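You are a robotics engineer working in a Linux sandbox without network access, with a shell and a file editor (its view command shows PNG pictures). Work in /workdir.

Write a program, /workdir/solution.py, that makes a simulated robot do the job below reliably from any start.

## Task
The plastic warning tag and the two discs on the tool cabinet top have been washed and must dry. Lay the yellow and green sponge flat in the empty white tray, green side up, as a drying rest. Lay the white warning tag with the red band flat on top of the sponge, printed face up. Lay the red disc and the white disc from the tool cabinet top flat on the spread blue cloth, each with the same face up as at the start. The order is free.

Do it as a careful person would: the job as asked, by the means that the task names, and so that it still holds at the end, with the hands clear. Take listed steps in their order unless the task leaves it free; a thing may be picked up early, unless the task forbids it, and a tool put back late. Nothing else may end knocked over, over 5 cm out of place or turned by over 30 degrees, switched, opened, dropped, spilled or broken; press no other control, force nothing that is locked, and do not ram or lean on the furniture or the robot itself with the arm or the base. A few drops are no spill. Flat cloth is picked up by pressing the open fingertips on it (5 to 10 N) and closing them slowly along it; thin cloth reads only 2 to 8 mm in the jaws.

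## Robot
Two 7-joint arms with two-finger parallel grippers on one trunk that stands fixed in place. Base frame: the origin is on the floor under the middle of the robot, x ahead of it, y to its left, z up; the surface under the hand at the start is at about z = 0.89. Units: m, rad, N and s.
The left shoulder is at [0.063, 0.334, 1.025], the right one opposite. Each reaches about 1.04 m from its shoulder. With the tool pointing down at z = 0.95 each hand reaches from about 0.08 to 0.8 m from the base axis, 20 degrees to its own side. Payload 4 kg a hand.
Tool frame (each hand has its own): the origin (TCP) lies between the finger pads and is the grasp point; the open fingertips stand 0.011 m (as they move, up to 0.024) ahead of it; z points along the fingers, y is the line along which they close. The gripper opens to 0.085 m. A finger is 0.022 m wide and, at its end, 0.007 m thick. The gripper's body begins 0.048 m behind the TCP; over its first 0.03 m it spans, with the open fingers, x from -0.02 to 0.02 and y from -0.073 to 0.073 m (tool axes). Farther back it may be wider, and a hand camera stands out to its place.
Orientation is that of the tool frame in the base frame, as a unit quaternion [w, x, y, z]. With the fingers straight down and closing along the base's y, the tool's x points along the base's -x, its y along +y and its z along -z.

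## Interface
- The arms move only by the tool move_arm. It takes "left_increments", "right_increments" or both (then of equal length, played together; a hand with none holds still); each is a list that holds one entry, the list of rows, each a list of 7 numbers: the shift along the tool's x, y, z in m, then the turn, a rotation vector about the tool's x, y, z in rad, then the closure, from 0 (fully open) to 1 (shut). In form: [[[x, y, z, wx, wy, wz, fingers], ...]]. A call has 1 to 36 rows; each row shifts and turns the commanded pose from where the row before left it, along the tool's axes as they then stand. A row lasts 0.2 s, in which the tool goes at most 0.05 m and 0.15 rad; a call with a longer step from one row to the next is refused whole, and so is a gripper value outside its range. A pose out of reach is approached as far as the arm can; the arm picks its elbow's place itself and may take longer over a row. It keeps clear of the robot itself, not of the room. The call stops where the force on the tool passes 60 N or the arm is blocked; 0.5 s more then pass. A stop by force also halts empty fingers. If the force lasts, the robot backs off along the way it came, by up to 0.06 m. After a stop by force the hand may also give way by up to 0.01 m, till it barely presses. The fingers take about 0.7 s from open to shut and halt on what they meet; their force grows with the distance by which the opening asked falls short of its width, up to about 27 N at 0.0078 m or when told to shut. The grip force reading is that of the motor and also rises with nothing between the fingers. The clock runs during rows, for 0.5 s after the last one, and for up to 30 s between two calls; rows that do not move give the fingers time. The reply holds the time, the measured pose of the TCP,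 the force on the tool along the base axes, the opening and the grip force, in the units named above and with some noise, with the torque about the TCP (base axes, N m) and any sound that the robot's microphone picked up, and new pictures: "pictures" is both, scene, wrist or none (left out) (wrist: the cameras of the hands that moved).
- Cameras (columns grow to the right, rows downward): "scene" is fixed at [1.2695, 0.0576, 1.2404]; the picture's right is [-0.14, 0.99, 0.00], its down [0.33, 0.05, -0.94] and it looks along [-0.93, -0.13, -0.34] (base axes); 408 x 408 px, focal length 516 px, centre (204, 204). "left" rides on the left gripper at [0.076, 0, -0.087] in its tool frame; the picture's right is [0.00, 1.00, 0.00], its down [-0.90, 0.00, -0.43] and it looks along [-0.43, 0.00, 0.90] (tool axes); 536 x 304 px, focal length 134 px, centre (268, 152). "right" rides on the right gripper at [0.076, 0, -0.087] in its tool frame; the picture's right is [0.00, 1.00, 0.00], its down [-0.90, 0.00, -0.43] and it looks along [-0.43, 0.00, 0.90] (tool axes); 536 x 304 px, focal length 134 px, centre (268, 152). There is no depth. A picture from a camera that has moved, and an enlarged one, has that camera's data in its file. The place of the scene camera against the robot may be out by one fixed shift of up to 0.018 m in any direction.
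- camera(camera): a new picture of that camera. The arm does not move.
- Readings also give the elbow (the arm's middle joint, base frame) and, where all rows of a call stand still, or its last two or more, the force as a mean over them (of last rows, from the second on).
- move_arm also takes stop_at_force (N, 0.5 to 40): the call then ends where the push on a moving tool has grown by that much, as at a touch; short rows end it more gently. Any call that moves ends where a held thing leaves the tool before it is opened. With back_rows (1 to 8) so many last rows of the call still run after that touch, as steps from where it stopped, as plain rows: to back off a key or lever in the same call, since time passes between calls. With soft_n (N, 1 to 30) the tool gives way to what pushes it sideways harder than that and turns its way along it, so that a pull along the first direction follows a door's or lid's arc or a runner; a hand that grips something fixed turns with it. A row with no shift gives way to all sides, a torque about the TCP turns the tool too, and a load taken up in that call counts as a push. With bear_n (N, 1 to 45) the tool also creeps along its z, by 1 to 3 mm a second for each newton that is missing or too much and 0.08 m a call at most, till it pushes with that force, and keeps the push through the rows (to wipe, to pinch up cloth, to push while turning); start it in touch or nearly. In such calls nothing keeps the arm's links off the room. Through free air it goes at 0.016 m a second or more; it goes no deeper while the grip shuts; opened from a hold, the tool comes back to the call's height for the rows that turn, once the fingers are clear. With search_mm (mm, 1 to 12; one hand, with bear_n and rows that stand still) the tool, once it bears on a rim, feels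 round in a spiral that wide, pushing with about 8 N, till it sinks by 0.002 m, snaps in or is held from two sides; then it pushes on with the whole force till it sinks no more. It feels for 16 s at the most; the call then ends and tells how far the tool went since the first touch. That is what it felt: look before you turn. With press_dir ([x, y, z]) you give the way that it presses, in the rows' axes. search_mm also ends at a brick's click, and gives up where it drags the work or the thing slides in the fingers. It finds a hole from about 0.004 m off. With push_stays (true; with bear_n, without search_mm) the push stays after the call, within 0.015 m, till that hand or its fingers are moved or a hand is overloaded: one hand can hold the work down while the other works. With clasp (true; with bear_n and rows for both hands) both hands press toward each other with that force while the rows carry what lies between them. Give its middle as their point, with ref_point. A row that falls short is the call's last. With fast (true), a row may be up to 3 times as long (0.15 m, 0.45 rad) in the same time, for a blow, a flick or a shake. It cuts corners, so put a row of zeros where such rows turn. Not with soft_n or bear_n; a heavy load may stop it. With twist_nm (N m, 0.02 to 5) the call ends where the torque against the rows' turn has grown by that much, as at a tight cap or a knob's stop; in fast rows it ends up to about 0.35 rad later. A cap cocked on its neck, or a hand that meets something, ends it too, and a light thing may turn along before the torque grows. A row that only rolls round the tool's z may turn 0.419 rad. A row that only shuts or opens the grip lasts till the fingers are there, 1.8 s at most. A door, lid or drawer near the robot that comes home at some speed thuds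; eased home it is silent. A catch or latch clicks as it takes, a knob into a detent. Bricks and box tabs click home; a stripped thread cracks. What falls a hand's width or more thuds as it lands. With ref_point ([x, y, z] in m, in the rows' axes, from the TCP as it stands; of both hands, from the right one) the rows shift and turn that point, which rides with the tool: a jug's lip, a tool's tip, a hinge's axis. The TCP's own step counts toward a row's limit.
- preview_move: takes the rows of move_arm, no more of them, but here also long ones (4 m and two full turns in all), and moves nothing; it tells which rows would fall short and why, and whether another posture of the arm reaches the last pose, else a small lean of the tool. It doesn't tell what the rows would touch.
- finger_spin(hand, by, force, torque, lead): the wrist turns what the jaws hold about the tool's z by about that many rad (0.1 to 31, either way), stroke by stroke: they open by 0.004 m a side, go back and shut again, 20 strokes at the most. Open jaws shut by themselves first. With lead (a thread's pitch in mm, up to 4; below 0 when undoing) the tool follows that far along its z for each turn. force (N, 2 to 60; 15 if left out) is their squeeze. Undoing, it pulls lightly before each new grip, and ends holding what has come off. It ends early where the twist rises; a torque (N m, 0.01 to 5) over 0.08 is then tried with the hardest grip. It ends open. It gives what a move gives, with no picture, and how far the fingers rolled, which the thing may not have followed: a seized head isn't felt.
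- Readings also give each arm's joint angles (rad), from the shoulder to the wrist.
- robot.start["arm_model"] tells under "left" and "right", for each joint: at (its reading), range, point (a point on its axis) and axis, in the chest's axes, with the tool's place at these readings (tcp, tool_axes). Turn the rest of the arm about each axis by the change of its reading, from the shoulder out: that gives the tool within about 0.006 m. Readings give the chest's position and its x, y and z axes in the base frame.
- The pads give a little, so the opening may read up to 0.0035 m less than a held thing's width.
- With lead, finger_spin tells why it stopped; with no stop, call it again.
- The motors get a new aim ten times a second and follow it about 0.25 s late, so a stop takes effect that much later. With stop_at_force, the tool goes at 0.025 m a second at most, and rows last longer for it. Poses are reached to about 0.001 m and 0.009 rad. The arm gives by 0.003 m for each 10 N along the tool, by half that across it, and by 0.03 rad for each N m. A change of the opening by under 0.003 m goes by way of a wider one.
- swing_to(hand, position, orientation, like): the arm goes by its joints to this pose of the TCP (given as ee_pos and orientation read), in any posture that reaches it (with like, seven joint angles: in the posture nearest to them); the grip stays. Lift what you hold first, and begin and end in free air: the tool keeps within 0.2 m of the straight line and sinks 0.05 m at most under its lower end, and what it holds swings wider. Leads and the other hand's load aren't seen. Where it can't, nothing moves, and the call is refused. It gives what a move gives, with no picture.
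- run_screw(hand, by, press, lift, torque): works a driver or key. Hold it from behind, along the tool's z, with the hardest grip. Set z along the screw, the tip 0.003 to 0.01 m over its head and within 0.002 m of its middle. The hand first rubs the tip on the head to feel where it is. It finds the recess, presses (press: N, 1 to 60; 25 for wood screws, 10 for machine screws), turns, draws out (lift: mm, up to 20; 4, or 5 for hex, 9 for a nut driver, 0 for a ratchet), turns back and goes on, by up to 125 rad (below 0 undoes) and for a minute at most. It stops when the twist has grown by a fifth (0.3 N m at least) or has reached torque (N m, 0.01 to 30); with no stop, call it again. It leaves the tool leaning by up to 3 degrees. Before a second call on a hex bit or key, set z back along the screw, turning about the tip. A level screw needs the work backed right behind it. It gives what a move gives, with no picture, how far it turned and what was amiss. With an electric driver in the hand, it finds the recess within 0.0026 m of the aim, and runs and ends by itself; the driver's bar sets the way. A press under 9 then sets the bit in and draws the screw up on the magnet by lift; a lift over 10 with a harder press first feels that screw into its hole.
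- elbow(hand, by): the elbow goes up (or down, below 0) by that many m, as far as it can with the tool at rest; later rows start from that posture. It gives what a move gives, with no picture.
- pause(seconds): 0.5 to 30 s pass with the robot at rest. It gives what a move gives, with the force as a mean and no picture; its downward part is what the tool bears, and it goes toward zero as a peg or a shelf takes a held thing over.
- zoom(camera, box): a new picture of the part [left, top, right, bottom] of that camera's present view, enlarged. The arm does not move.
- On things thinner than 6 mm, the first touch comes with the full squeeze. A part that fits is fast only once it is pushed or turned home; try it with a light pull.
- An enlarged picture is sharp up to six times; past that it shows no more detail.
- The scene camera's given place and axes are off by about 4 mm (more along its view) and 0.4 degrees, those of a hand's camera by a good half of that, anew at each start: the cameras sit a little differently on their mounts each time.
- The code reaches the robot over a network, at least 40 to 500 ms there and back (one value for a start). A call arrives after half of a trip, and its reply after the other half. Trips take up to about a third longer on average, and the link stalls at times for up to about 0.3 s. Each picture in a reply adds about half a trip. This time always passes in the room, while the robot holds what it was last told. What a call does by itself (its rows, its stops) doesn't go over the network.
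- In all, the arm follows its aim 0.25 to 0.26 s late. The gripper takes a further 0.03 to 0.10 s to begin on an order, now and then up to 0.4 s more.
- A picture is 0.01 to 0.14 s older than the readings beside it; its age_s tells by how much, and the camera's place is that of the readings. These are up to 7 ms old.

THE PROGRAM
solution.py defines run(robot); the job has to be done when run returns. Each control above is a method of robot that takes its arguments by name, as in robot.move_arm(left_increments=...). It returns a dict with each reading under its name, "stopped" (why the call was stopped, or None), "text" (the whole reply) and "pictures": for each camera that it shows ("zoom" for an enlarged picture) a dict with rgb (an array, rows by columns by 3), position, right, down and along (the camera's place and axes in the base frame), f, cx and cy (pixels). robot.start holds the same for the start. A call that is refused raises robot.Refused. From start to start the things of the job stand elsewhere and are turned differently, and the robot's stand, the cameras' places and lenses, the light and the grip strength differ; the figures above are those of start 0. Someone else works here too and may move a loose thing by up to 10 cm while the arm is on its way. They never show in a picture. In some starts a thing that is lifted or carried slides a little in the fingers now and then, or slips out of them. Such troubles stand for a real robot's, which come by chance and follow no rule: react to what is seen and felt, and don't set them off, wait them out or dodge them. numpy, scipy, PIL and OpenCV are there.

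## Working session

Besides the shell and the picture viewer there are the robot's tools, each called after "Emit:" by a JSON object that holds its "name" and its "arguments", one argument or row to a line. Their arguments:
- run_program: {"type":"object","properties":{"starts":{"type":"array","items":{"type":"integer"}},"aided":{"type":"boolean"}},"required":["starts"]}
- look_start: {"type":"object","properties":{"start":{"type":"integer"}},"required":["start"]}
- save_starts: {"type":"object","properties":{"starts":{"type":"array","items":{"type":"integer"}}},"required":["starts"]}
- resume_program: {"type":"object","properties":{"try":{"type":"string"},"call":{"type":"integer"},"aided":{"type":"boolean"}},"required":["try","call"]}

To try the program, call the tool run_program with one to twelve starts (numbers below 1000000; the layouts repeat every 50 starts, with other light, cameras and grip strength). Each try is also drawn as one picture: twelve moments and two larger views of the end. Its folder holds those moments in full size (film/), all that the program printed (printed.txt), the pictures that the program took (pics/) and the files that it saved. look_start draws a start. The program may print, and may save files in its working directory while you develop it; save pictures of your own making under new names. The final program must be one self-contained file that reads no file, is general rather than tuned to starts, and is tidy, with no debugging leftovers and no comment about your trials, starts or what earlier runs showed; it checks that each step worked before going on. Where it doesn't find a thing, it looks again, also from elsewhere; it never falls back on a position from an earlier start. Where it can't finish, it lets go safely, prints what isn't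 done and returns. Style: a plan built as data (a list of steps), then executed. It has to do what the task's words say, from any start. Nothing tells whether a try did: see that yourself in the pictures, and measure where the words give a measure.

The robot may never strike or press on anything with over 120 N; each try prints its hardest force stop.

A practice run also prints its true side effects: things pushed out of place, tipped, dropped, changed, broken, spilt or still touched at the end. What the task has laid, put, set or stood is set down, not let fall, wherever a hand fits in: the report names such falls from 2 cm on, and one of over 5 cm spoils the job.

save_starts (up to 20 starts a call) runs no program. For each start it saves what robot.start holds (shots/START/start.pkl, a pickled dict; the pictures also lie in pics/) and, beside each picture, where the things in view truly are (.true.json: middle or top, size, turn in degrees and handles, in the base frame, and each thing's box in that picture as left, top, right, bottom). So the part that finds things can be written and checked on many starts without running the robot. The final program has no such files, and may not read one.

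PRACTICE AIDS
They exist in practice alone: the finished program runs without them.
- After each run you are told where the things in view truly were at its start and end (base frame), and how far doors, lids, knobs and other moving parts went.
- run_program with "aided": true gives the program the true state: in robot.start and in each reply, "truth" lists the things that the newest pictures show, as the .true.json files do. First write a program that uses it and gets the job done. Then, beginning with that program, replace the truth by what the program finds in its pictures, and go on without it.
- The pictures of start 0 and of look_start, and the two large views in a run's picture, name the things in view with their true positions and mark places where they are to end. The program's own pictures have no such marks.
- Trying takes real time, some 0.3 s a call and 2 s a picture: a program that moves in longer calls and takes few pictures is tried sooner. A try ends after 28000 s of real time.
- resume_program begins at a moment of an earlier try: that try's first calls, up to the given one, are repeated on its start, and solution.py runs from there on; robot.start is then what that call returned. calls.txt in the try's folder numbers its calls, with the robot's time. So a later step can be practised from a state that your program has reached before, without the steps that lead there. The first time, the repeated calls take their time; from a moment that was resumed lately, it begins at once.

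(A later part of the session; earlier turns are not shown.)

```bash
cd /workdir && wc -l src/*.py dev/*.py && cat src/a_model.py src/b_arm.py
```

```text
   164 src/a_model.py
   276 src/b_arm.py
   331 src/c_vision.py
   370 src/d_job.py
    67 dev/aid.py
    60 dev/base.py
    22 dev/bot.py
    16 dev/chk.py
    22 dev/col.py
    12 dev/data.py
    11 dev/heldstat.py
     8 dev/hist.py
    17 dev/kin.py
    10 dev/lay.py
    13 dev/mont.py
    14 dev/moves.py
    37 dev/offplan.py
  1141 dev/prog.py
    17 dev/rim.py
     9 dev/see.py
    12 dev/shots.py
     6 dev/t1.py
    26 dev/t2.py
    12 dev/t3.py
     6 dev/t4.py
    21 dev/t5.py
    34 dev/vis.py
  2734 total
"""Lays the washed parts out to dry: the discs on the cloth, the sponge in the tray, the tag on the sponge.

PLAN lists the steps. Each one finds its thing with the hand cameras, chooses a hand and a grip
that reach both ends of the move, looks again from close by, carries the thing low, sets it down
by touch and checks the result in a new picture. A step that did not work is begun anew.

A pose is [x, y, z, yaw, lean]. At yaw 0 the fingers close along the base's y and the hand camera
is on the robot's side; lean tips the fingers away from the camera, about the line of closing.
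"""
from collections import Counter
from dataclasses import dataclass, replace
from functools import cached_property

import cv2
import numpy as np
from scipy.sparse.csgraph import dijkstra
from scipy.spatial.transform import Rotation


# ---------------------------------------------------------------- the job

@dataclass(frozen=True)
class Grip:
    wide: float     # opening on the way down
    tight: float    # opening asked for while holding
    held: float     # opening with the thing between the fingers
    least: float    # a smaller reading means that the fingers are empty
    lift: float     # height of the fingertips over the thing's underside
    leans: tuple    # leans in degrees, the best first
    shifts: tuple   # places to grip along the thing


@dataclass(frozen=True)
class Step:
    thing: str
    onto: str
    grip: Grip
    words: str


DISC_GRIP = Grip(wide=0.060, tight=0.030, held=0.040, least=0.036, lift=0.0,
                 leans=(0, 7, 14, 20), shifts=(0.0,))
SPONGE_GRIP = Grip(wide=0.082, tight=0.048, held=0.050, least=0.042, lift=0.008,
                   leans=(0, 9, 18, 25), shifts=(0.0, 0.012, -0.012, 0.024, -0.024))
# Upright pads ride over the thin tag; leaning, their corners catch its edges.
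TAG_GRIP = Grip(wide=0.078, tight=0.054, held=0.060, least=0.056, lift=0.0,
                leans=(17, 20), shifts=(0.0, 0.012, -0.012, 0.024, -0.024))

PLAN = [
    Step('red disc', 'cloth', DISC_GRIP, 'the red disc flat on the cloth'),
    Step('white disc', 'cloth', DISC_GRIP, 'the white disc flat on the cloth'),
    Step('sponge', 'tray', SPONGE_GRIP, 'the sponge flat in the tray, green side up'),
    Step('tag', 'sponge', TAG_GRIP, 'the tag flat on the sponge, printed face up'),
]

TOP = 0.89
SIZES = {
    'cabinet': (0.72, 0.50, 0.01),      # the rim round its top
    'tray': (0.26, 0.14, 0.03),
    'cloth': (0.26, 0.26, 0.004),
    'sponge': (0.09, 0.06, 0.032),
    'tag': (0.11, 0.06, 0.0015),
    'red disc': (0.04, 0.04, 0.005),
    'white disc': (0.04, 0.04, 0.005),
    'bottle': (0.082, 0.052, 0.225),
}
WALL, TRAY_FLOOR = 0.008, 0.003
UP = np.array([0.0, 0.0, 1.0])


class Setback(Exception):
    """A part of a step did not work; the step has to begin anew."""


def wrap(angle, period=2 * np.pi):
    return (angle + period / 2) % period - period / 2


def heading(yaw):
    """Level unit vectors along the yaw and to its left."""
    cos, sin = np.cos(yaw), np.sin(yaw)
    return np.stack([cos, sin, 0 * cos], -1), np.stack([-sin, cos, 0 * cos], -1)


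def turned(offset, yaw):
    ahead, left = heading(yaw)
    return offset[..., 0, None] * ahead + offset[..., 1, None] * left + offset[..., 2, None] * UP


@dataclass(frozen=True)
class Thing:
    name: str
    base: np.ndarray            # middle of the underside
    yaw: float = 0.0            # direction of the long side
    slope: tuple = (0.0, 0.0)   # rise along and across it

    @property
    def size(self):
        return np.array(SIZES[self.name])

    @property
    def round(self):
        return self.name.endswith('disc')

    @property
    def tilt(self):
        return np.hypot(*self.slope)

    @property
    def top(self):
        return self.base[2] + self.size[2]

    @property
    def surface(self):
        """Height at which something laid in or on it rests."""
        return self.base[2] + TRAY_FLOOR if self.name == 'tray' else self.top

    @cached_property
    def axes(self):
        return Rotation.from_euler('ZYX', [self.yaw, -self.slope[0], self.slope[1]]).as_matrix()

    def world(self, points):
        return self.base + np.asarray(points) @ self.axes.T

    def local(self, points):
        return turned(np.asarray(points) - self.base, -self.yaw)

    def footprint(self):
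        """Points round the underside's edge, in the thing's own axes."""
        ring = np.array([(x, y, 0.0) for x in (-1, 0, 1) for y in (-1, 0, 1) if x or y])
        if self.round:
            ring /= np.linalg.norm(ring, axis=1, keepdims=True)
        return ring * self.size / 2

    def margin(self, points):
        """How far within its outline the points lie (below 0 outside)."""
        return (self.size[:2] / 2 - np.abs(self.local(points)[..., :2])).min(-1)

    def gap(self, other):
        """Level clearance between two things (below 0 where one is over the other)."""
        if other.name == 'cabinet':
            return other.margin(self.world(self.footprint())).min() - WALL
        return -max(a.margin(b.world(b.footprint())).max() for a, b in ((self, other), (other, self)))

    def moved_from(self, earlier):
        return np.linalg.norm(self.world(self.footprint()) - earlier.world(self.footprint()), axis=1).max()

    def parts(self):
        """The blocks that it is made of, as rows [middle, half sizes] in its own axes."""
        length, width, height = self.size / 2
        if self.name in ('tray', 'cabinet'):
            wall = WALL / 2
            return np.array([(side * (length - wall), 0, height, wall, width, height) for side in (-1, 1)]
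                            + [(0, side * (width - wall), height, length, wall, height) for side in (-1, 1)])
        if self.name == 'bottle':
            return np.array([(0, 0, 0.055, length, width, 0.055), (0, 0, 0.13, 0.028, 0.02, 0.02),
                             (0.008, 0, 0.188, 0.05, 0.017, 0.038)])
        return np.array([(0, 0, height, length, width, height)])

    def boxes(self):
        """The room it takes, as rows [x, y, z, yaw, three half sizes, least gap, ample gap]."""
        gaps = {'bottle': (0.008, 0.035), 'cloth': (-0.008, 0.004)}.get(self.name, (0.001, 0.008))
        rise = np.abs(self.slope) @ self.size[:2] / 2
        return [[*self.world(part[:3]), self.yaw, *(part[3:] + rise * UP), *gaps] for part in self.parts()]


# ---------------------------------------------------------------- the arms

SHOULDER = np.array([0.06, 0.334, 0.0])
UPPER_ARM, FOREARM, WRIST_TO_TCP = 0.4208, 0.3143, 0.3095
STRETCH = 0.725             # greatest distance of the wrist from the shoulder
FULL_OPENING = 0.0853
PAD_HALF_WIDTH = 0.011
HOVER = 0.06
CARRYING = 0.015            # height of a carried thing over what is under it
HIGH = TOP + 0.30           # above everything that stands on the cabinet
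FAST, SLOW, GUARDED, FEELING = 0.035, 0.018, 0.004, 0.001   # metres a row

# Balls [x, y, z, radius] in the tool's axes that enclose the gripper's body, the camera and the wrist.
PALM = [(0, 0, -0.085, 0.042), (0, 0, -0.13, 0.045), (0, 0, -0.175, 0.047), (0, 0, -0.22, 0.047),
        (0, 0, -0.265, 0.047), (0, 0, -0.31, 0.055), (-0.038, 0, -0.105, 0.027),
        (0.074, -0.014, -0.094, 0.024), (0.074, 0.014, -0.094, 0.024),
        (0.058, -0.024, -0.155, 0.028), (0.058, 0.024, -0.155, 0.028)]


def tip_ahead(opening):
    """How far the fingertips stand ahead of the TCP: they swing forward as they close."""
    return np.sqrt(0.0575 ** 2 - (opening / 2 - 0.0055) ** 2) - 0.033


def tool_axes(poses):
    """Matrices whose columns are the tool's x, y and z."""
    ahead, left = heading(poses[..., 3])
    cos, sin = np.cos(poses[..., 4, None]), np.sin(poses[..., 4, None])
    return np.stack([-cos * ahead - sin * UP, left, sin * ahead - cos * UP], -1)


def hand_balls(opening):
    tip, half = tip_ahead(opening), opening / 2
    finger = [(-0.007, half + 0.004, tip - 0.004, 0.004), (0.007, half + 0.004, tip - 0.004, 0.004),
              (0, half + 0.004, tip - 0.02, 0.011), (0, half + 0.012, tip - 0.044, 0.016),
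              (0, min(0.054, half + 0.022), -0.058, 0.02)]
    return np.array([(x, side * y, z, radius) for x, y, z, radius in finger for side in (-1, 1)] + PALM)


def raised(pose, by):
    return pose + np.array([0, 0, by, 0, 0])


def fingertip_pose(point, yaw, lean, opening):
    """Poses that bring the lowest corners of the pads to either side of the point."""
    yaw, lean = np.broadcast_arrays(yaw, lean)
    poses = np.zeros((*np.broadcast_shapes(point.shape[:-1], yaw.shape), 5))
    poses[..., 3], poses[..., 4] = yaw, lean
    corner = np.clip(lean / np.radians(17), -1, 1)[..., None] * 0.007 * heading(yaw)[0]
    poses[..., :3] = (point + corner + PAD_HALF_WIDTH * np.abs(np.sin(lean))[..., None] * UP
                      - tip_ahead(opening) * tool_axes(poses)[..., 2])
    return poses


@dataclass(frozen=True)
class Load:
    """A thing as it sits in the fingers: its base and axes in the tool's frame."""
    name: str
    base: np.ndarray
    axes: np.ndarray

    @classmethod
    def between(cls, thing, pose):
        axes = tool_axes(pose)
        return cls(thing.name, (thing.base - pose[:3]) @ axes, axes.T @ thing.axes)

    def at(self, pose):
        axes = tool_axes(pose)
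        yaw, pitch, roll = Rotation.from_matrix(axes @ self.axes).as_euler('ZYX')
        return Thing(self.name, pose[:3] + axes @ self.base, yaw, (-pitch, roll))

    def poses(self, bases, yaws):
        """Poses of the hand that bring the thing, level, to these places and yaws."""
        lean = np.arctan2(-self.axes[0, 2], -self.axes[2, 2])
        level = self.at(np.array([0, 0, 0, 0, lean]))
        yaws = yaws - level.yaw
        return np.column_stack([bases - turned(level.base, yaws), yaws, np.full(len(yaws), lean)])

    def balls(self):
        rim = self.base + Thing(self.name, self.base).footprint() @ self.axes.T
        return np.column_stack([rim, np.zeros(len(rim))])


class Arm:
    """Geometry of one arm: what it reaches and what it would touch."""

    def __init__(self, side, chest):
        self.side = side
        self.sign = 1 if side == 'left' else -1
        self.shoulder = np.asarray(chest) + SHOULDER * [1, self.sign, 1]

    def bearing(self, points):
        return np.arctan2(points[..., 1] - self.shoulder[1], points[..., 0] - self.shoulder[0])

    def unwound(self, poses):
        """The same poses, with the yaw counted so that the wrist's roll never crosses its stop."""
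        poses = np.array(poses, float)
        bearing = self.bearing(poses)
        poses[..., 3] = bearing + (poses[..., 3] - bearing) % (2 * np.pi)
        return poses

    def joints(self, poses, swivel=0.0):
        """Places of the elbow and the wrist, with the elbow up or swivelled aside by that angle."""
        wrist = poses[..., :3] - WRIST_TO_TCP * tool_axes(poses)[..., 2]
        span = np.linalg.norm(wrist - self.shoulder, axis=-1, keepdims=True)
        along = (wrist - self.shoulder) / span
        across = UP - along[..., 2:] * along
        across /= np.linalg.norm(across, axis=-1, keepdims=True)
        across = np.cos(swivel) * across + np.sin(swivel) * np.cross(along, across)
        foot = (UPPER_ARM ** 2 - FOREARM ** 2 + span ** 2) / (2 * span)
        return self.shoulder + foot * along + np.sqrt(np.maximum(UPPER_ARM ** 2 - foot ** 2, 0)) * across, wrist

    def above(self, poses, height=HOVER):
        """Poses higher up, drawn in toward the shoulder where the arm is too short."""
        poses = raised(poses, height)
        span = np.linalg.norm(self.joints(poses)[1] - self.shoulder, axis=-1, keepdims=True)
        poses[..., :3] -= 1.1 * np.maximum(span - STRETCH + 0.001, 0) * heading(self.bearing(poses))[0]
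        return poses

    def balls(self, poses, opening, load=None):
        """Centres and radii of balls that enclose the arm, the hand and the underside of its load."""
        hand = np.vstack([hand_balls(opening), load.balls()]) if load else hand_balls(opening)
        centres = [poses[:, None, :3] + hand[:, :3] @ tool_axes(poses).transpose(0, 2, 1)]
        radii = [hand[:, 3]]
        for swivel in (-0.4, 0.0, 0.4):
            elbow, wrist = (joint[:, None] for joint in self.joints(poses, swivel))
            centres += [elbow + np.linspace(0, 0.5, 5)[:, None] * (self.shoulder - elbow),
                        elbow + np.linspace(0.2, 0.8, 4)[:, None] * (wrist - elbow)]
            radii.append(np.full(9, 0.05))
        return np.concatenate(centres, 1), np.concatenate(radii)

    def ease(self, poses, opening, boxes, load=None):
        """For each pose and each limit or box: below 0 it is violated, from 1 on there is ample room."""
        axes = tool_axes(poses)
        elbow, wrist = self.joints(poses)
        span = np.linalg.norm(wrist - self.shoulder, axis=1)
        forearm = np.einsum('nij,ni->nj', axes, (elbow - wrist) / np.linalg.norm(elbow - wrist, axis=1)[:, None])
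        bend = np.arccos(np.clip(-forearm[:, 2], -1, 1))
        roll = np.abs(np.arctan2(forearm[:, 1], forearm[:, 0]))
        limits = [(STRETCH - span) / 0.02, (span - 0.28) / 0.05, (1.99 - bend) / 0.1, (bend - 0.3) / 0.2,
                  (roll - 0.35) / 0.3, (np.hypot(*poses[:, :2].T) - 0.28) / 0.04]
        centres, radii = self.balls(poses, opening, load)
        lowest = (centres[..., 2] - radii).min(0)
        for box in boxes:
            low = lowest < box[2] + box[6] + box[8]
            outside = np.abs((centres[:, low] - box[:3]) @ np.array([*heading(box[3]), UP]).T) - box[4:7]
            gaps = np.linalg.norm(np.maximum(outside, 0), axis=-1) + np.minimum(outside.max(-1), 0) - radii[low]
            limits.append((gaps.min(1, initial=box[8]) - box[7]) / (box[8] - box[7]))
        return np.column_stack(limits)

    def strain(self, poses, opening, boxes, load=None, least=0.0):
        """Cost of the poses: 0 with ample room all round, infinite where they cannot be taken."""
        ease = self.ease(poses, opening, boxes, load)
        return np.where(ease.min(1) < least, np.inf, ((1 - np.minimum(ease, 1)) ** 2).sum(1))

    def route(self, start, goal, opening, boxes, load, highest):
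        """The shortest chain of free straight moves from start to goal, or None."""
        random = np.random.default_rng(0)
        ends = np.array([start, goal])
        lowest, highest = ends[:, 2].min(), max(ends[:, 2].max(), highest)
        vias = [self.above(end, level - end[2]) for end in ends
                for level in np.linspace(ends[:, 2].max(), highest, 4) if level > end[2] + 0.003]
        spread = start + random.random((400, 5)) * (goal - start)
        spread[:, :2] += random.normal(0, 0.08, (400, 2))
        spread[:, 2] = random.uniform(lowest, highest, 400)
        spread[:, 3] += random.normal(0, 0.5, 400)
        spread[:, 4] *= 1 if load else random.random(400) < 0.5
        vias = self.unwound(np.vstack([*vias, spread]))
        for wanted in (0.7, 0.0):
            eases = self.ease(np.vstack([ends, vias]), opening, boxes, load)
            usable = np.flatnonzero(np.r_[True, True, eases[2:].min(1) >= wanted])[:120]
            nodes, needs = np.vstack([ends, vias])[usable], np.minimum(eases[usable], wanted) - 0.05
            lengths, tried = distance(nodes[:, None], nodes) + 0.03, set()
            while len(tried) < 400:
                totals, before = dijkstra(lengths, indices=0, return_predecessors=True)
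                if np.isinf(totals[1]):
                    break
                chain = [1]
                while chain[0] != 0:
                    chain.insert(0, before[chain[0]])
                for a, b in set(zip(chain, chain[1:])) - tried:
                    tried.add((a, b))
                    way = self.ease(line(nodes[a], nodes[b], 0.006), opening, boxes, load)
                    if np.any(way < np.minimum(needs[a], needs[b])):
                        lengths[a, b] = lengths[b, a] = np.inf
                if np.isfinite(lengths[chain[:-1], chain[1:]]).all():
                    return nodes[chain[1:]]
        return None


def distance(a, b):
    """Length of the move between poses, turns counted by the way that the hand's parts go."""
    return np.linalg.norm((a - b) * [1, 1, 1, 0.1, 0.2], axis=-1)


def line(start, goal, step):
    """Poses along the straight move, without the first, at most a step apart and turning in proportion."""
    turn = np.linalg.norm(goal[3:] - start[3:]) / min(0.14, 0.02 + 4 * step)
    count = max(np.linalg.norm(goal[:3] - start[:3]) / step, turn, 1)
    return np.linspace(start, goal, int(np.ceil(count - 1e-6)) + 1)[1:]


class Hand(Arm):
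    """Drives one arm and keeps track of its commanded pose, which the robot's rows count from."""

    def __init__(self, robot, side):
        super().__init__(side, robot.start['chest position'])
        self.robot = robot
        self.reply = robot.start
        self.opening = FULL_OPENING
        self.load = None
        roll = np.pi - self.sign * self.read('joint angles')[6]
        self.pose = self.measured(near=self.bearing(self.read('ee_pos')) + roll)
        self.axes = self.measured_axes()

    def read(self, name):
        return np.asarray(self.reply[f'{self.side}_{name}'], float)

    def measured_axes(self):
        return Rotation.from_quat(np.roll(self.read('orientation'), -1)).as_matrix()

    def measured(self, near=None):
        near = self.pose[3] if near is None else near
        axes = self.measured_axes()
        yaw = near + wrap(np.arctan2(-axes[0, 1], axes[1, 1]) - near)
        return np.array([*self.read('ee_pos'), yaw, np.arctan2(axes[:, 2] @ heading(yaw)[0], -axes[2, 2])])

    def settle(self):
        """Counts on from the measured pose, so that the next move also takes out the arm's error."""
        self.pose, self.axes = self.measured(), self.measured_axes()

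    def play(self, poses, opening=None, **options):
        """Goes through the poses; tells whether a touch ended the move before the last one."""
        self.opening = self.opening if opening is None else opening
        for first in range(0, len(poses), 36):
            rows, start = [], self.pose
            for pose in poses[first:first + 36]:
                axes = tool_axes(pose)
                turn = Rotation.from_matrix(self.axes.T @ axes).as_rotvec()
                shift = self.axes.T @ (pose[:3] - self.pose[:3])
                rows.append([*shift.tolist(), *turn.tolist(), max(0.0, 1 - self.opening / FULL_OPENING)])
                self.pose, self.axes = pose, axes
            self.reply = self.robot.move_arm(**{f'{self.side}_increments': [rows]}, **options)
            stop = self.reply['stopped'] or ''
            if 'stop_at_force' in options and stop and 'now the measured' not in stop:
                way = self.pose - start
                share = (self.read('ee_pos') - start[:3]) @ way[:3] / max(way[:3] @ way[:3], 1e-12)
                self.pose = start + np.clip(share, 0, 1) * way
                self.axes = tool_axes(self.pose)
                return True
            if stop or distance(self.measured(), self.pose) > 0.015:
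                self.settle()
                raise Setback(f'the {self.side} hand ' + (stop or 'fell short of its aim'))
        return False

    def move(self, goal, step, opening=None, **options):
        return self.play(line(self.pose, goal, step), opening, **options)

    def rest(self, opening=None, **options):
        self.play([self.pose] * 3, opening, **options)

    def follow(self, chain, step, opening=None, **options):
        """Follows a route, with a standing row at each corner so that the arm does not cut it."""
        legs = [[*line(a, b, step), b] for a, b in zip([self.pose, *chain], chain)]
        self.play([pose for leg in legs for pose in leg], opening, **options)
        self.settle()

    def holds(self, grip):
        return self.read('opening') > grip.least and self.read('gripper_force') > 1.5

    def box(self):
        """The room that this hand takes, as the other one has to keep it free."""
        middle = self.pose[:3] - 0.16 * tool_axes(self.pose)[:, 2]
        return [*middle, self.pose[3], 0.09, 0.07, 0.18, 0.02, 0.05]
```

```bash
cd /workdir && cat src/c_vision.py
```

```text
# ---------------------------------------------------------------- seeing

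@dataclass(frozen=True)
class Patch:
    """A part of a thing's upper face that stands out from its surroundings in one colour."""
    colour: str
    size: tuple
    high: float             # height of the face
    low: float              # height down to which the sides have the same colour
    shift: float = 0.0      # of its middle, along the thing
    round: bool = False
    slack: float = 0.001    # by how much the true outline may differ

    @cached_property
    def outline(self):
        """Points along the edge, leaving out the corners, and their outward normals."""
        half = np.array([*self.size, 0]) / 2
        if self.round:
            normals = heading(np.arange(0, 2 * np.pi, np.pi / 14))[0]
            points = normals * half
        else:
            points, normals = [], []
            for normal, along in zip(*heading(np.arange(4) * np.pi / 2)):
                reach = np.abs(along) @ half
                count = max(3, round(40 * reach / half.sum()))
                points += [normal * half + gone * along for gone in np.linspace(-1, 1, count) * (reach - 0.008)]
                normals += [normal] * count
        return np.array(points) + [self.shift, 0, self.high], np.array(normals)

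    def kernel(self, yaw, cell):
        """Weights that give the patch's mean less that of a band around it, on a level grid."""
        band = 3 * cell
        count = int((np.hypot(*self.size) / 2 + self.shift + band) / cell) + 1
        local = turned(level_grid(np.arange(-count, count + 1) * cell, np.arange(-count, count + 1) * cell, 0), -yaw)
        offsets = np.abs(local[..., :2] - [self.shift, 0])
        beyond = (np.linalg.norm(offsets, axis=-1) - self.size[0] / 2 if self.round
                  else (offsets - np.array(self.size) / 2).max(-1))
        inside, around = (-2 * band < beyond) & (beyond < 0), (0 <= beyond) & (beyond < band)
        return np.float32(inside / inside.sum() - around / around.sum())


# In the order of looking: what may cover another thing comes before it.
LOOKS = {
    'cabinet': [Patch('dark', (0.698, 0.481), 0.01, 0.01, slack=0.003)],
    'tag': [Patch('red', (0.023, 0.061), 0.0015, 0.0015, shift=0.011),
            Patch('light', (0.111, 0.061), 0.0015, 0.0015),
            Patch('dark', (0.017, 0.017), 0.0015, 0.0015, shift=0.038, round=True)],
    'sponge': [Patch('green', (0.094, 0.064), 0.032, 0.025, slack=0.002)],
    'red disc': [Patch('red', (0.04, 0.04), 0.005, 0.001, round=True)],
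    'white disc': [Patch('light', (0.04, 0.04), 0.005, 0.005, round=True)],
    'tray': [Patch('light', (0.26, 0.14), 0.03, 0.03, slack=0.003)],
    'cloth': [Patch('blue', (0.26, 0.26), 0.003, 0.003, slack=0.008)],
}
EDGE_CONTRAST = 0.2
LEAST_SHOWN, LEAST_SUPPORT, SURE_SUPPORT = 0.35, 0.6, 0.85
# How far a fit may move x, y, z, the yaw and the two slopes.
LEVEL = (0.05, 0.05, 1e-5, 0.5, 1e-5, 1e-5)
LOOSE = (0.05, 0.05, 0.02, 0.5, 0.5, 0.5)


def ring(length, width, z):
    return heading(np.arange(8) * np.pi / 4)[0] * [length / 2, width / 2, 0] + z * UP


BOTTLE_LOOKS = [
    ('green', np.vstack([ring(0.078, 0.048, 0.075), ring(0.078, 0.048, 0.095), ring(0.03, 0.026, 0.14)])),
    ('orange', np.vstack([ring(0.028, 0.028, 0.167), ring(0.008, 0.014, 0.205) + [0.052, 0, 0]])),
    ('light', np.array([(x, y, 0.22) for x in (-0.033, 0.0, 0.036) for y in (-0.011, 0.011)])),
]


def level_grid(xs, ys, z):
    return np.stack(np.broadcast_arrays(xs[:, None], ys, z), -1)


def finger_hulls(opening):
    """Corner points, in the tool's axes, of the parts of the gripper that its own camera sees."""
    tip, half = tip_ahead(opening), opening / 2
    pad = [(0.012, half - 0.001, tip + 0.001), (0.012, half + 0.009, tip + 0.001),
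           (0.012, half - 0.001, tip - 0.04), (0.012, half + 0.014, tip - 0.04)]
    links = [(0.015, half - 0.001, tip - 0.04), (0.015, half + 0.03, tip - 0.043),
             (0.02, 0.005, -0.062), (0.02, 0.075, -0.07)]
    palm = [(0.03, 0.0, -0.09), (0.03, 0.05, -0.09), (0.016, 0.0, -0.046), (0.016, 0.03, -0.046)]
    return [np.array([(front * x, side * y, z) for x, y, z in part for front in (-1, 1)])
            for part in (pad, links, palm) for side in (-1, 1)]


class View:
    """A hand camera's picture as colour maps, in which a thing of that colour reads about 1."""

    def __init__(self, picture, pose, opening):
        self.position = np.asarray(picture['position'], float)
        self.axes = np.array([picture['right'], picture['down'], picture['along']], float)
        self.focal, self.centre = picture['f'], np.array([picture['cx'], picture['cy']]) - 0.5
        rgb = cv2.GaussianBlur(np.float32(picture['rgb']) / 255, (0, 0), 0.7)
        self.free = np.ones(rgb.shape[:2], np.float32)
        for hull in finger_hulls(opening):
            self.hide(pose[:3] + hull @ tool_axes(pose).T)
        shown = rgb[self.free > 0]
        grey = shown[(np.ptp(shown, axis=1) < 0.3 * shown.max(1)) & (shown.max(1) < 0.95)].mean(0)
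        red, green, blue = np.moveaxis(rgb * grey.mean() / grey, -1, 0)
        darkest, white = np.percentile(shown.min(1), [10, 99.5])
        light = (np.minimum(red, np.minimum(green, blue)) - darkest) / (white - darkest)
        self.maps = {
            'light': light / 0.7,
            'dark': 1 - light / 0.35,
            'red': (red - green - np.abs(green - blue)) / (0.35 * white),
            'green': (green - np.maximum(red, blue)) / (0.12 * white),
            'blue': (blue - np.maximum(red, green)) / (0.25 * white),
            'orange': np.minimum(red - green, green - blue) / (0.2 * white),
        }

    def pixels(self, points):
        seen = (points - self.position) @ self.axes.T
        return self.centre + self.focal * seen[..., :2] / np.maximum(seen[..., 2:], 1e-3)

    def hide(self, points):
        cv2.fillConvexPoly(self.free, cv2.convexHull(np.int32(np.round(self.pixels(points)))), 0)

    def hide_behind(self, thing):
        corners = np.array([(x, y, z) for x in (-1, 1) for y in (-1, 1) for z in (-1, 1)])
        for part in thing.parts():
            points = thing.world(part[:3] + corners * (part[3:] + 0.002))
            if np.all((points - self.position) @ self.axes[2] > 0.01):
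                self.hide(points)

    def read(self, colour, pixels):
        """Values of a colour map at these pixels, and whether each of them is in plain view."""
        spots = np.float32(np.clip(pixels, -9, 9999)).reshape(len(pixels), -1, 2)
        values, free = (cv2.remap(np.float32(image), spots, None, cv2.INTER_LINEAR).reshape(pixels.shape[:-1])
                        for image in (self.maps[colour], self.free))
        return values, free > 0.99

    def steep(self, points):
        """Whether the points are seen from high enough above to be measured."""
        rays = self.position - points
        return rays[..., 2] > 0.4 * np.linalg.norm(rays, axis=-1)


def edges(view, thing, patch, reach):
    """Looks for the patch's edge across its outline, as far as reach.

    Returns the outline's points in view, their normals in the picture, how many pixels farther
    out the edge lies, the contrast there, and the pixels by which an edge may be off.
    """
    points, normals = patch.outline
    facing = np.sum((view.position - thing.world(points)) * (normals @ thing.axes.T), axis=1) > 0
    points = points - np.outer(facing, (patch.high - patch.low) * UP)
    pixels = view.pixels(thing.world(points))
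    outward, tangent = (view.pixels(thing.world(points + 1e-3 * way)) - pixels
                        for way in (normals, np.cross(UP, normals)))
    tangent /= np.linalg.norm(tangent, axis=1, keepdims=True) + 1e-9
    outward -= np.sum(outward * tangent, axis=1, keepdims=True) * tangent
    scale = np.linalg.norm(outward, axis=1) + 1e-9
    outward /= scale[:, None]
    scale *= 1e3
    spread = np.linspace(-1, 1, 21)
    steps = np.maximum(2.5, (reach + patch.slack) * scale)[:, None] * spread
    (inner, inner_free), (outer, outer_free) = (
        view.read(patch.colour, pixels[:, None] + (steps + side)[..., None] * outward[:, None]) for side in (-1.5, 1.5))
    free = inner_free & outer_free
    drop = np.where(free, inner - outer, 0)
    best = np.argmax(drop * np.exp(-spread ** 2), axis=1)[:, None]
    contrast, peak = np.take_along_axis(drop, best, 1), np.take_along_axis(steps, best, 1)
    weights = np.maximum(drop - 0.6 * contrast, 0) * (np.abs(steps - peak) < 2.5) + 1e-9 * (steps == peak)
    offsets = np.sum(weights * steps, axis=1) / weights.sum(1)
    shown = free[:, 7:14].all(1) & view.steep(thing.world(points))
    return points[shown], outward[shown], offsets[shown], contrast[shown, 0], 1 + patch.slack * scale[shown]


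def fit(views, thing, freedom):
    """Moves the thing until its outlines lie on the pictures' edges; freedom limits x, y, z, yaw and the slopes."""
    def posed(values):
        return Thing(thing.name, values[:3], values[3], tuple(values[4:]))

    start = np.array([*thing.base, thing.yaw, *thing.slope])
    values, stiffness = start.copy(), np.diag(1 / np.array(freedom))
    for reach in (0.014, 0.01, 0.007, 0.005, 0.003, 0.003):
        now, nudged = posed(values), [posed(values + nudge) for nudge in 1e-4 * np.eye(6)]
        rows, wanted = [stiffness], [stiffness @ (start - values)]
        for view in views:
            for patch in LOOKS[thing.name]:
                points, normals, offsets, contrasts, slack = edges(view, now, patch, reach)
                moves = np.array([view.pixels(other.world(points)) for other in nudged]) - view.pixels(now.world(points))
                weights = np.clip(contrasts / EDGE_CONTRAST - 0.5, 0, 1) / np.hypot(slack, offsets * 0.003 / reach)
                rows.append(np.sum(moves * normals, axis=2).T * 1e4 * weights[:, None])
                wanted.append(offsets * weights)
        values += np.linalg.lstsq(np.vstack(rows), np.concatenate(wanted), rcond=None)[0]
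    return posed(values)


def support(views, thing):
    """The share of the thing's outline that is in view, and the share of that which lies on an edge.

    The cameras do not quite agree, so each picture may shift by a pixel or two.
    """
    patches, hits = LOOKS[thing.name], []
    for view in views:
        found = [edges(view, thing, patch, 0.003 if len(views) == 1 else 0.008) for patch in patches]
        _, normals, offsets, contrasts, _ = map(np.concatenate, zip(*found))
        normals = normals * (contrasts > EDGE_CONTRAST)[:, None]
        shift = np.clip(np.linalg.solve(normals.T @ normals + np.eye(2), offsets @ normals), -2, 2) * (len(views) > 1)
        hits.append([(np.abs(offsets - normals @ shift) < slack) & (contrasts > EDGE_CONTRAST)
                     for _, normals, offsets, contrasts, slack in found])
    hits = [np.concatenate(each) for each in zip(*hits)]
    shares = [each.mean() if len(each) else 0.0 for each in hits]
    return len(hits[0]) / len(patches[0].outline[0]), (shares[0] + np.mean(shares)) / 2


def sightings(views, name, level, cabinet):
    """Rough places where the pictures, laid on a level plane, look most like the thing."""
    cell = 0.004 if SIZES[name][0] < 0.2 else 0.007
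    corners = np.array([[0.2, -0.5], [1.0, 0.5]]) if name == 'cabinet' or not cabinet else cabinet.world(cabinet.footprint())
    low, high = corners.min(0) - 0.03, corners.max(0) + 0.03
    grid = level_grid(np.arange(low[0], high[0], cell), np.arange(low[1], high[1], cell), level + LOOKS[name][0].high)
    plans = {}
    for colour in {patch.colour for patch in LOOKS[name]}:
        total, weight = 0, 1e-6
        for view in views:
            values, free = view.read(colour, view.pixels(grid))
            sharpness = (free & view.steep(grid)) / np.sum((grid - view.position) ** 2, axis=-1)
            total, weight = total + np.clip(values, 0, 1) * sharpness, weight + sharpness
        plans[colour] = np.float32(total / weight)
    period = {'tag': 2 * np.pi, 'cloth': np.pi / 2}.get(name, np.pi)
    yaws = [0.0] if name.endswith('disc') else np.arange(0, period, np.pi / (60 if name == 'cabinet' else 18))
    scores = np.array([sum(cv2.filter2D(plans[patch.colour], -1, patch.kernel(yaw, cell), borderType=cv2.BORDER_CONSTANT)
                           for patch in LOOKS[name]) for yaw in yaws])
    best = scores.max(0)
    for _ in range(4):
        spot = np.unravel_index(best.argmax(), best.shape)
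        if best[spot] < 0.1:
            return
        yield Thing(name, np.array([*grid[spot][:2], level]), yaws[scores[:, spot[0], spot[1]].argmax()])
        best[np.linalg.norm(grid - grid[spot], axis=-1) < 0.03] = 0


def find_bottle(views):
    """The spray bottle, by its green body, orange collar and nozzle and white head, if two views show it."""
    def matches(looks, bases, yaw):
        scores = np.zeros((len(views), len(bases)))
        for score, view in zip(scores, views):
            for colour, points in looks:
                values, free = view.read(colour, view.pixels(bases[:, None] + turned(points, yaw)))
                score += np.mean(np.where(free, np.clip(values, 0, 1), 0.2), axis=1) / len(looks)
        return scores

    axis = [(colour, points[:8].mean(0, keepdims=True)) for colour, points in BOTTLE_LOOKS]
    bases = level_grid(np.arange(0.2, 1.0, 0.006), np.arange(-0.5, 0.5, 0.006), TOP).reshape(-1, 3)
    rough = bases[matches(axis, bases, 0.0).sum(0).argmax()]
    bases = rough + level_grid(np.arange(-0.03, 0.03, 0.002), np.arange(-0.03, 0.03, 0.002), 0.0).reshape(-1, 3)
    yaws = np.arange(0, 2 * np.pi, np.pi / 24)
    scores = np.array([matches(BOTTLE_LOOKS, bases, yaw) for yaw in yaws])
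    turn, spot = np.unravel_index(scores.sum(1).argmax(), (len(yaws), len(bases)))
    return Thing('bottle', bases[spot], yaws[turn]) if np.sum(scores[turn, :, spot] > 0.4) >= 2 else None


def lying(thing, known):
    """The thing laid level on whatever is under its middle."""
    bearers = {'tag': ('cloth', 'tray', 'sponge'), 'tray': (), 'cloth': (), 'cabinet': ()}.get(thing.name, ('cloth', 'tray'))
    height = max([TOP] + [known[name].surface for name in bearers if name in known and known[name].margin(thing.base) > 0])
    return Thing(thing.name, np.array([*thing.base[:2], height]), thing.yaw)


def locate(views, guess, rest):
    """Support and pose of the best fit near the guess; rest gives the pose in which a thing is expected to be borne."""
    def rated(thing, doubt=0.0):
        shown, share = support(views, thing)
        return share - doubt if shown > LEAST_SHOWN else 0.0, thing

    fits = [rated(fit(views, rest(fit(views, guess, LEVEL)), LEVEL))]
    if guess.name in ('tag', 'sponge') and fits[0][0] < SURE_SUPPORT:
        for pitch in (0.0, 0.4, -0.4):
            loose = fit(views, replace(guess, slope=(guess.slope[0] + pitch, guess.slope[1])), LOOSE)
            fits += [rated(loose, 0.1), rated(fit(views, rest(loose), LEVEL))]
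    return max(fits, key=lambda rating: rating[0])


def search(views, name, known):
    """The thing as the views show it, or None. It is looked for where it last was, then all over the top."""
    def guesses():
        if name in known:
            yield known[name]
        for rise in {'tag': (0.0, 0.035, 0.018), 'sponge': (0.0, 0.018)}.get(name, (0.0,)):
            yield from sightings(views, name, TOP + rise, known.get('cabinet'))

    best, most = None, LEAST_SUPPORT
    for guess in guesses():
        share, thing = locate(views, guess, lambda thing: lying(thing, known))
        if share > most and (name == 'cabinet' or 'cabinet' not in known or known['cabinet'].margin(thing.base) > 0):
            best, most = thing, share + 0.05
        if most > SURE_SUPPORT:
            break
    return best


def sponge_under(tag, known):
    """A tag that lies level at the sponge's height has the sponge hidden under it."""
    if tag and tag.tilt < 0.1 and abs(tag.base[2] - TOP - TRAY_FLOOR - SIZES['sponge'][2]) < 0.008:
        sponge = known.get('sponge')
        return sponge if sponge and sponge.margin(tag.base) > 0 else lying(Thing('sponge', tag.base, tag.yaw), known)
    return None


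def find_things(views, known, held=None):
    """The things that the views show. One view only follows known things; several show the whole top."""
    def in_hand(thing):
        return replace(held, base=np.r_[thing.base[:2], held.base[2]], yaw=thing.yaw)

    def hide(thing):
        if thing and thing.name in ('bottle', 'tag', 'sponge'):
            for view in views:
                view.hide_behind(thing)

    whole = len(views) > 1
    seen = {'bottle': find_bottle(views) if whole else None}
    hide(seen['bottle'] or known.get('bottle'))
    if held:
        share, thing = locate(views, held, in_hand)
        seen[held.name] = thing if share > LEAST_SUPPORT else None
        hide(seen[held.name] or held)
    for name in LOOKS:
        if name not in seen:
            in_view = name in known and name != 'cabinet' and support(views, known[name])[0] > LEAST_SHOWN
            now = known | {other: thing for other, thing in seen.items() if thing}
            seen[name] = search(views, name, now) if whole or in_view else None
            hide(seen[name])
    if not held and not seen['sponge']:
        seen['sponge'] = sponge_under(seen['tag'], known)
    return {name: thing for name, thing in seen.items() if thing}
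```

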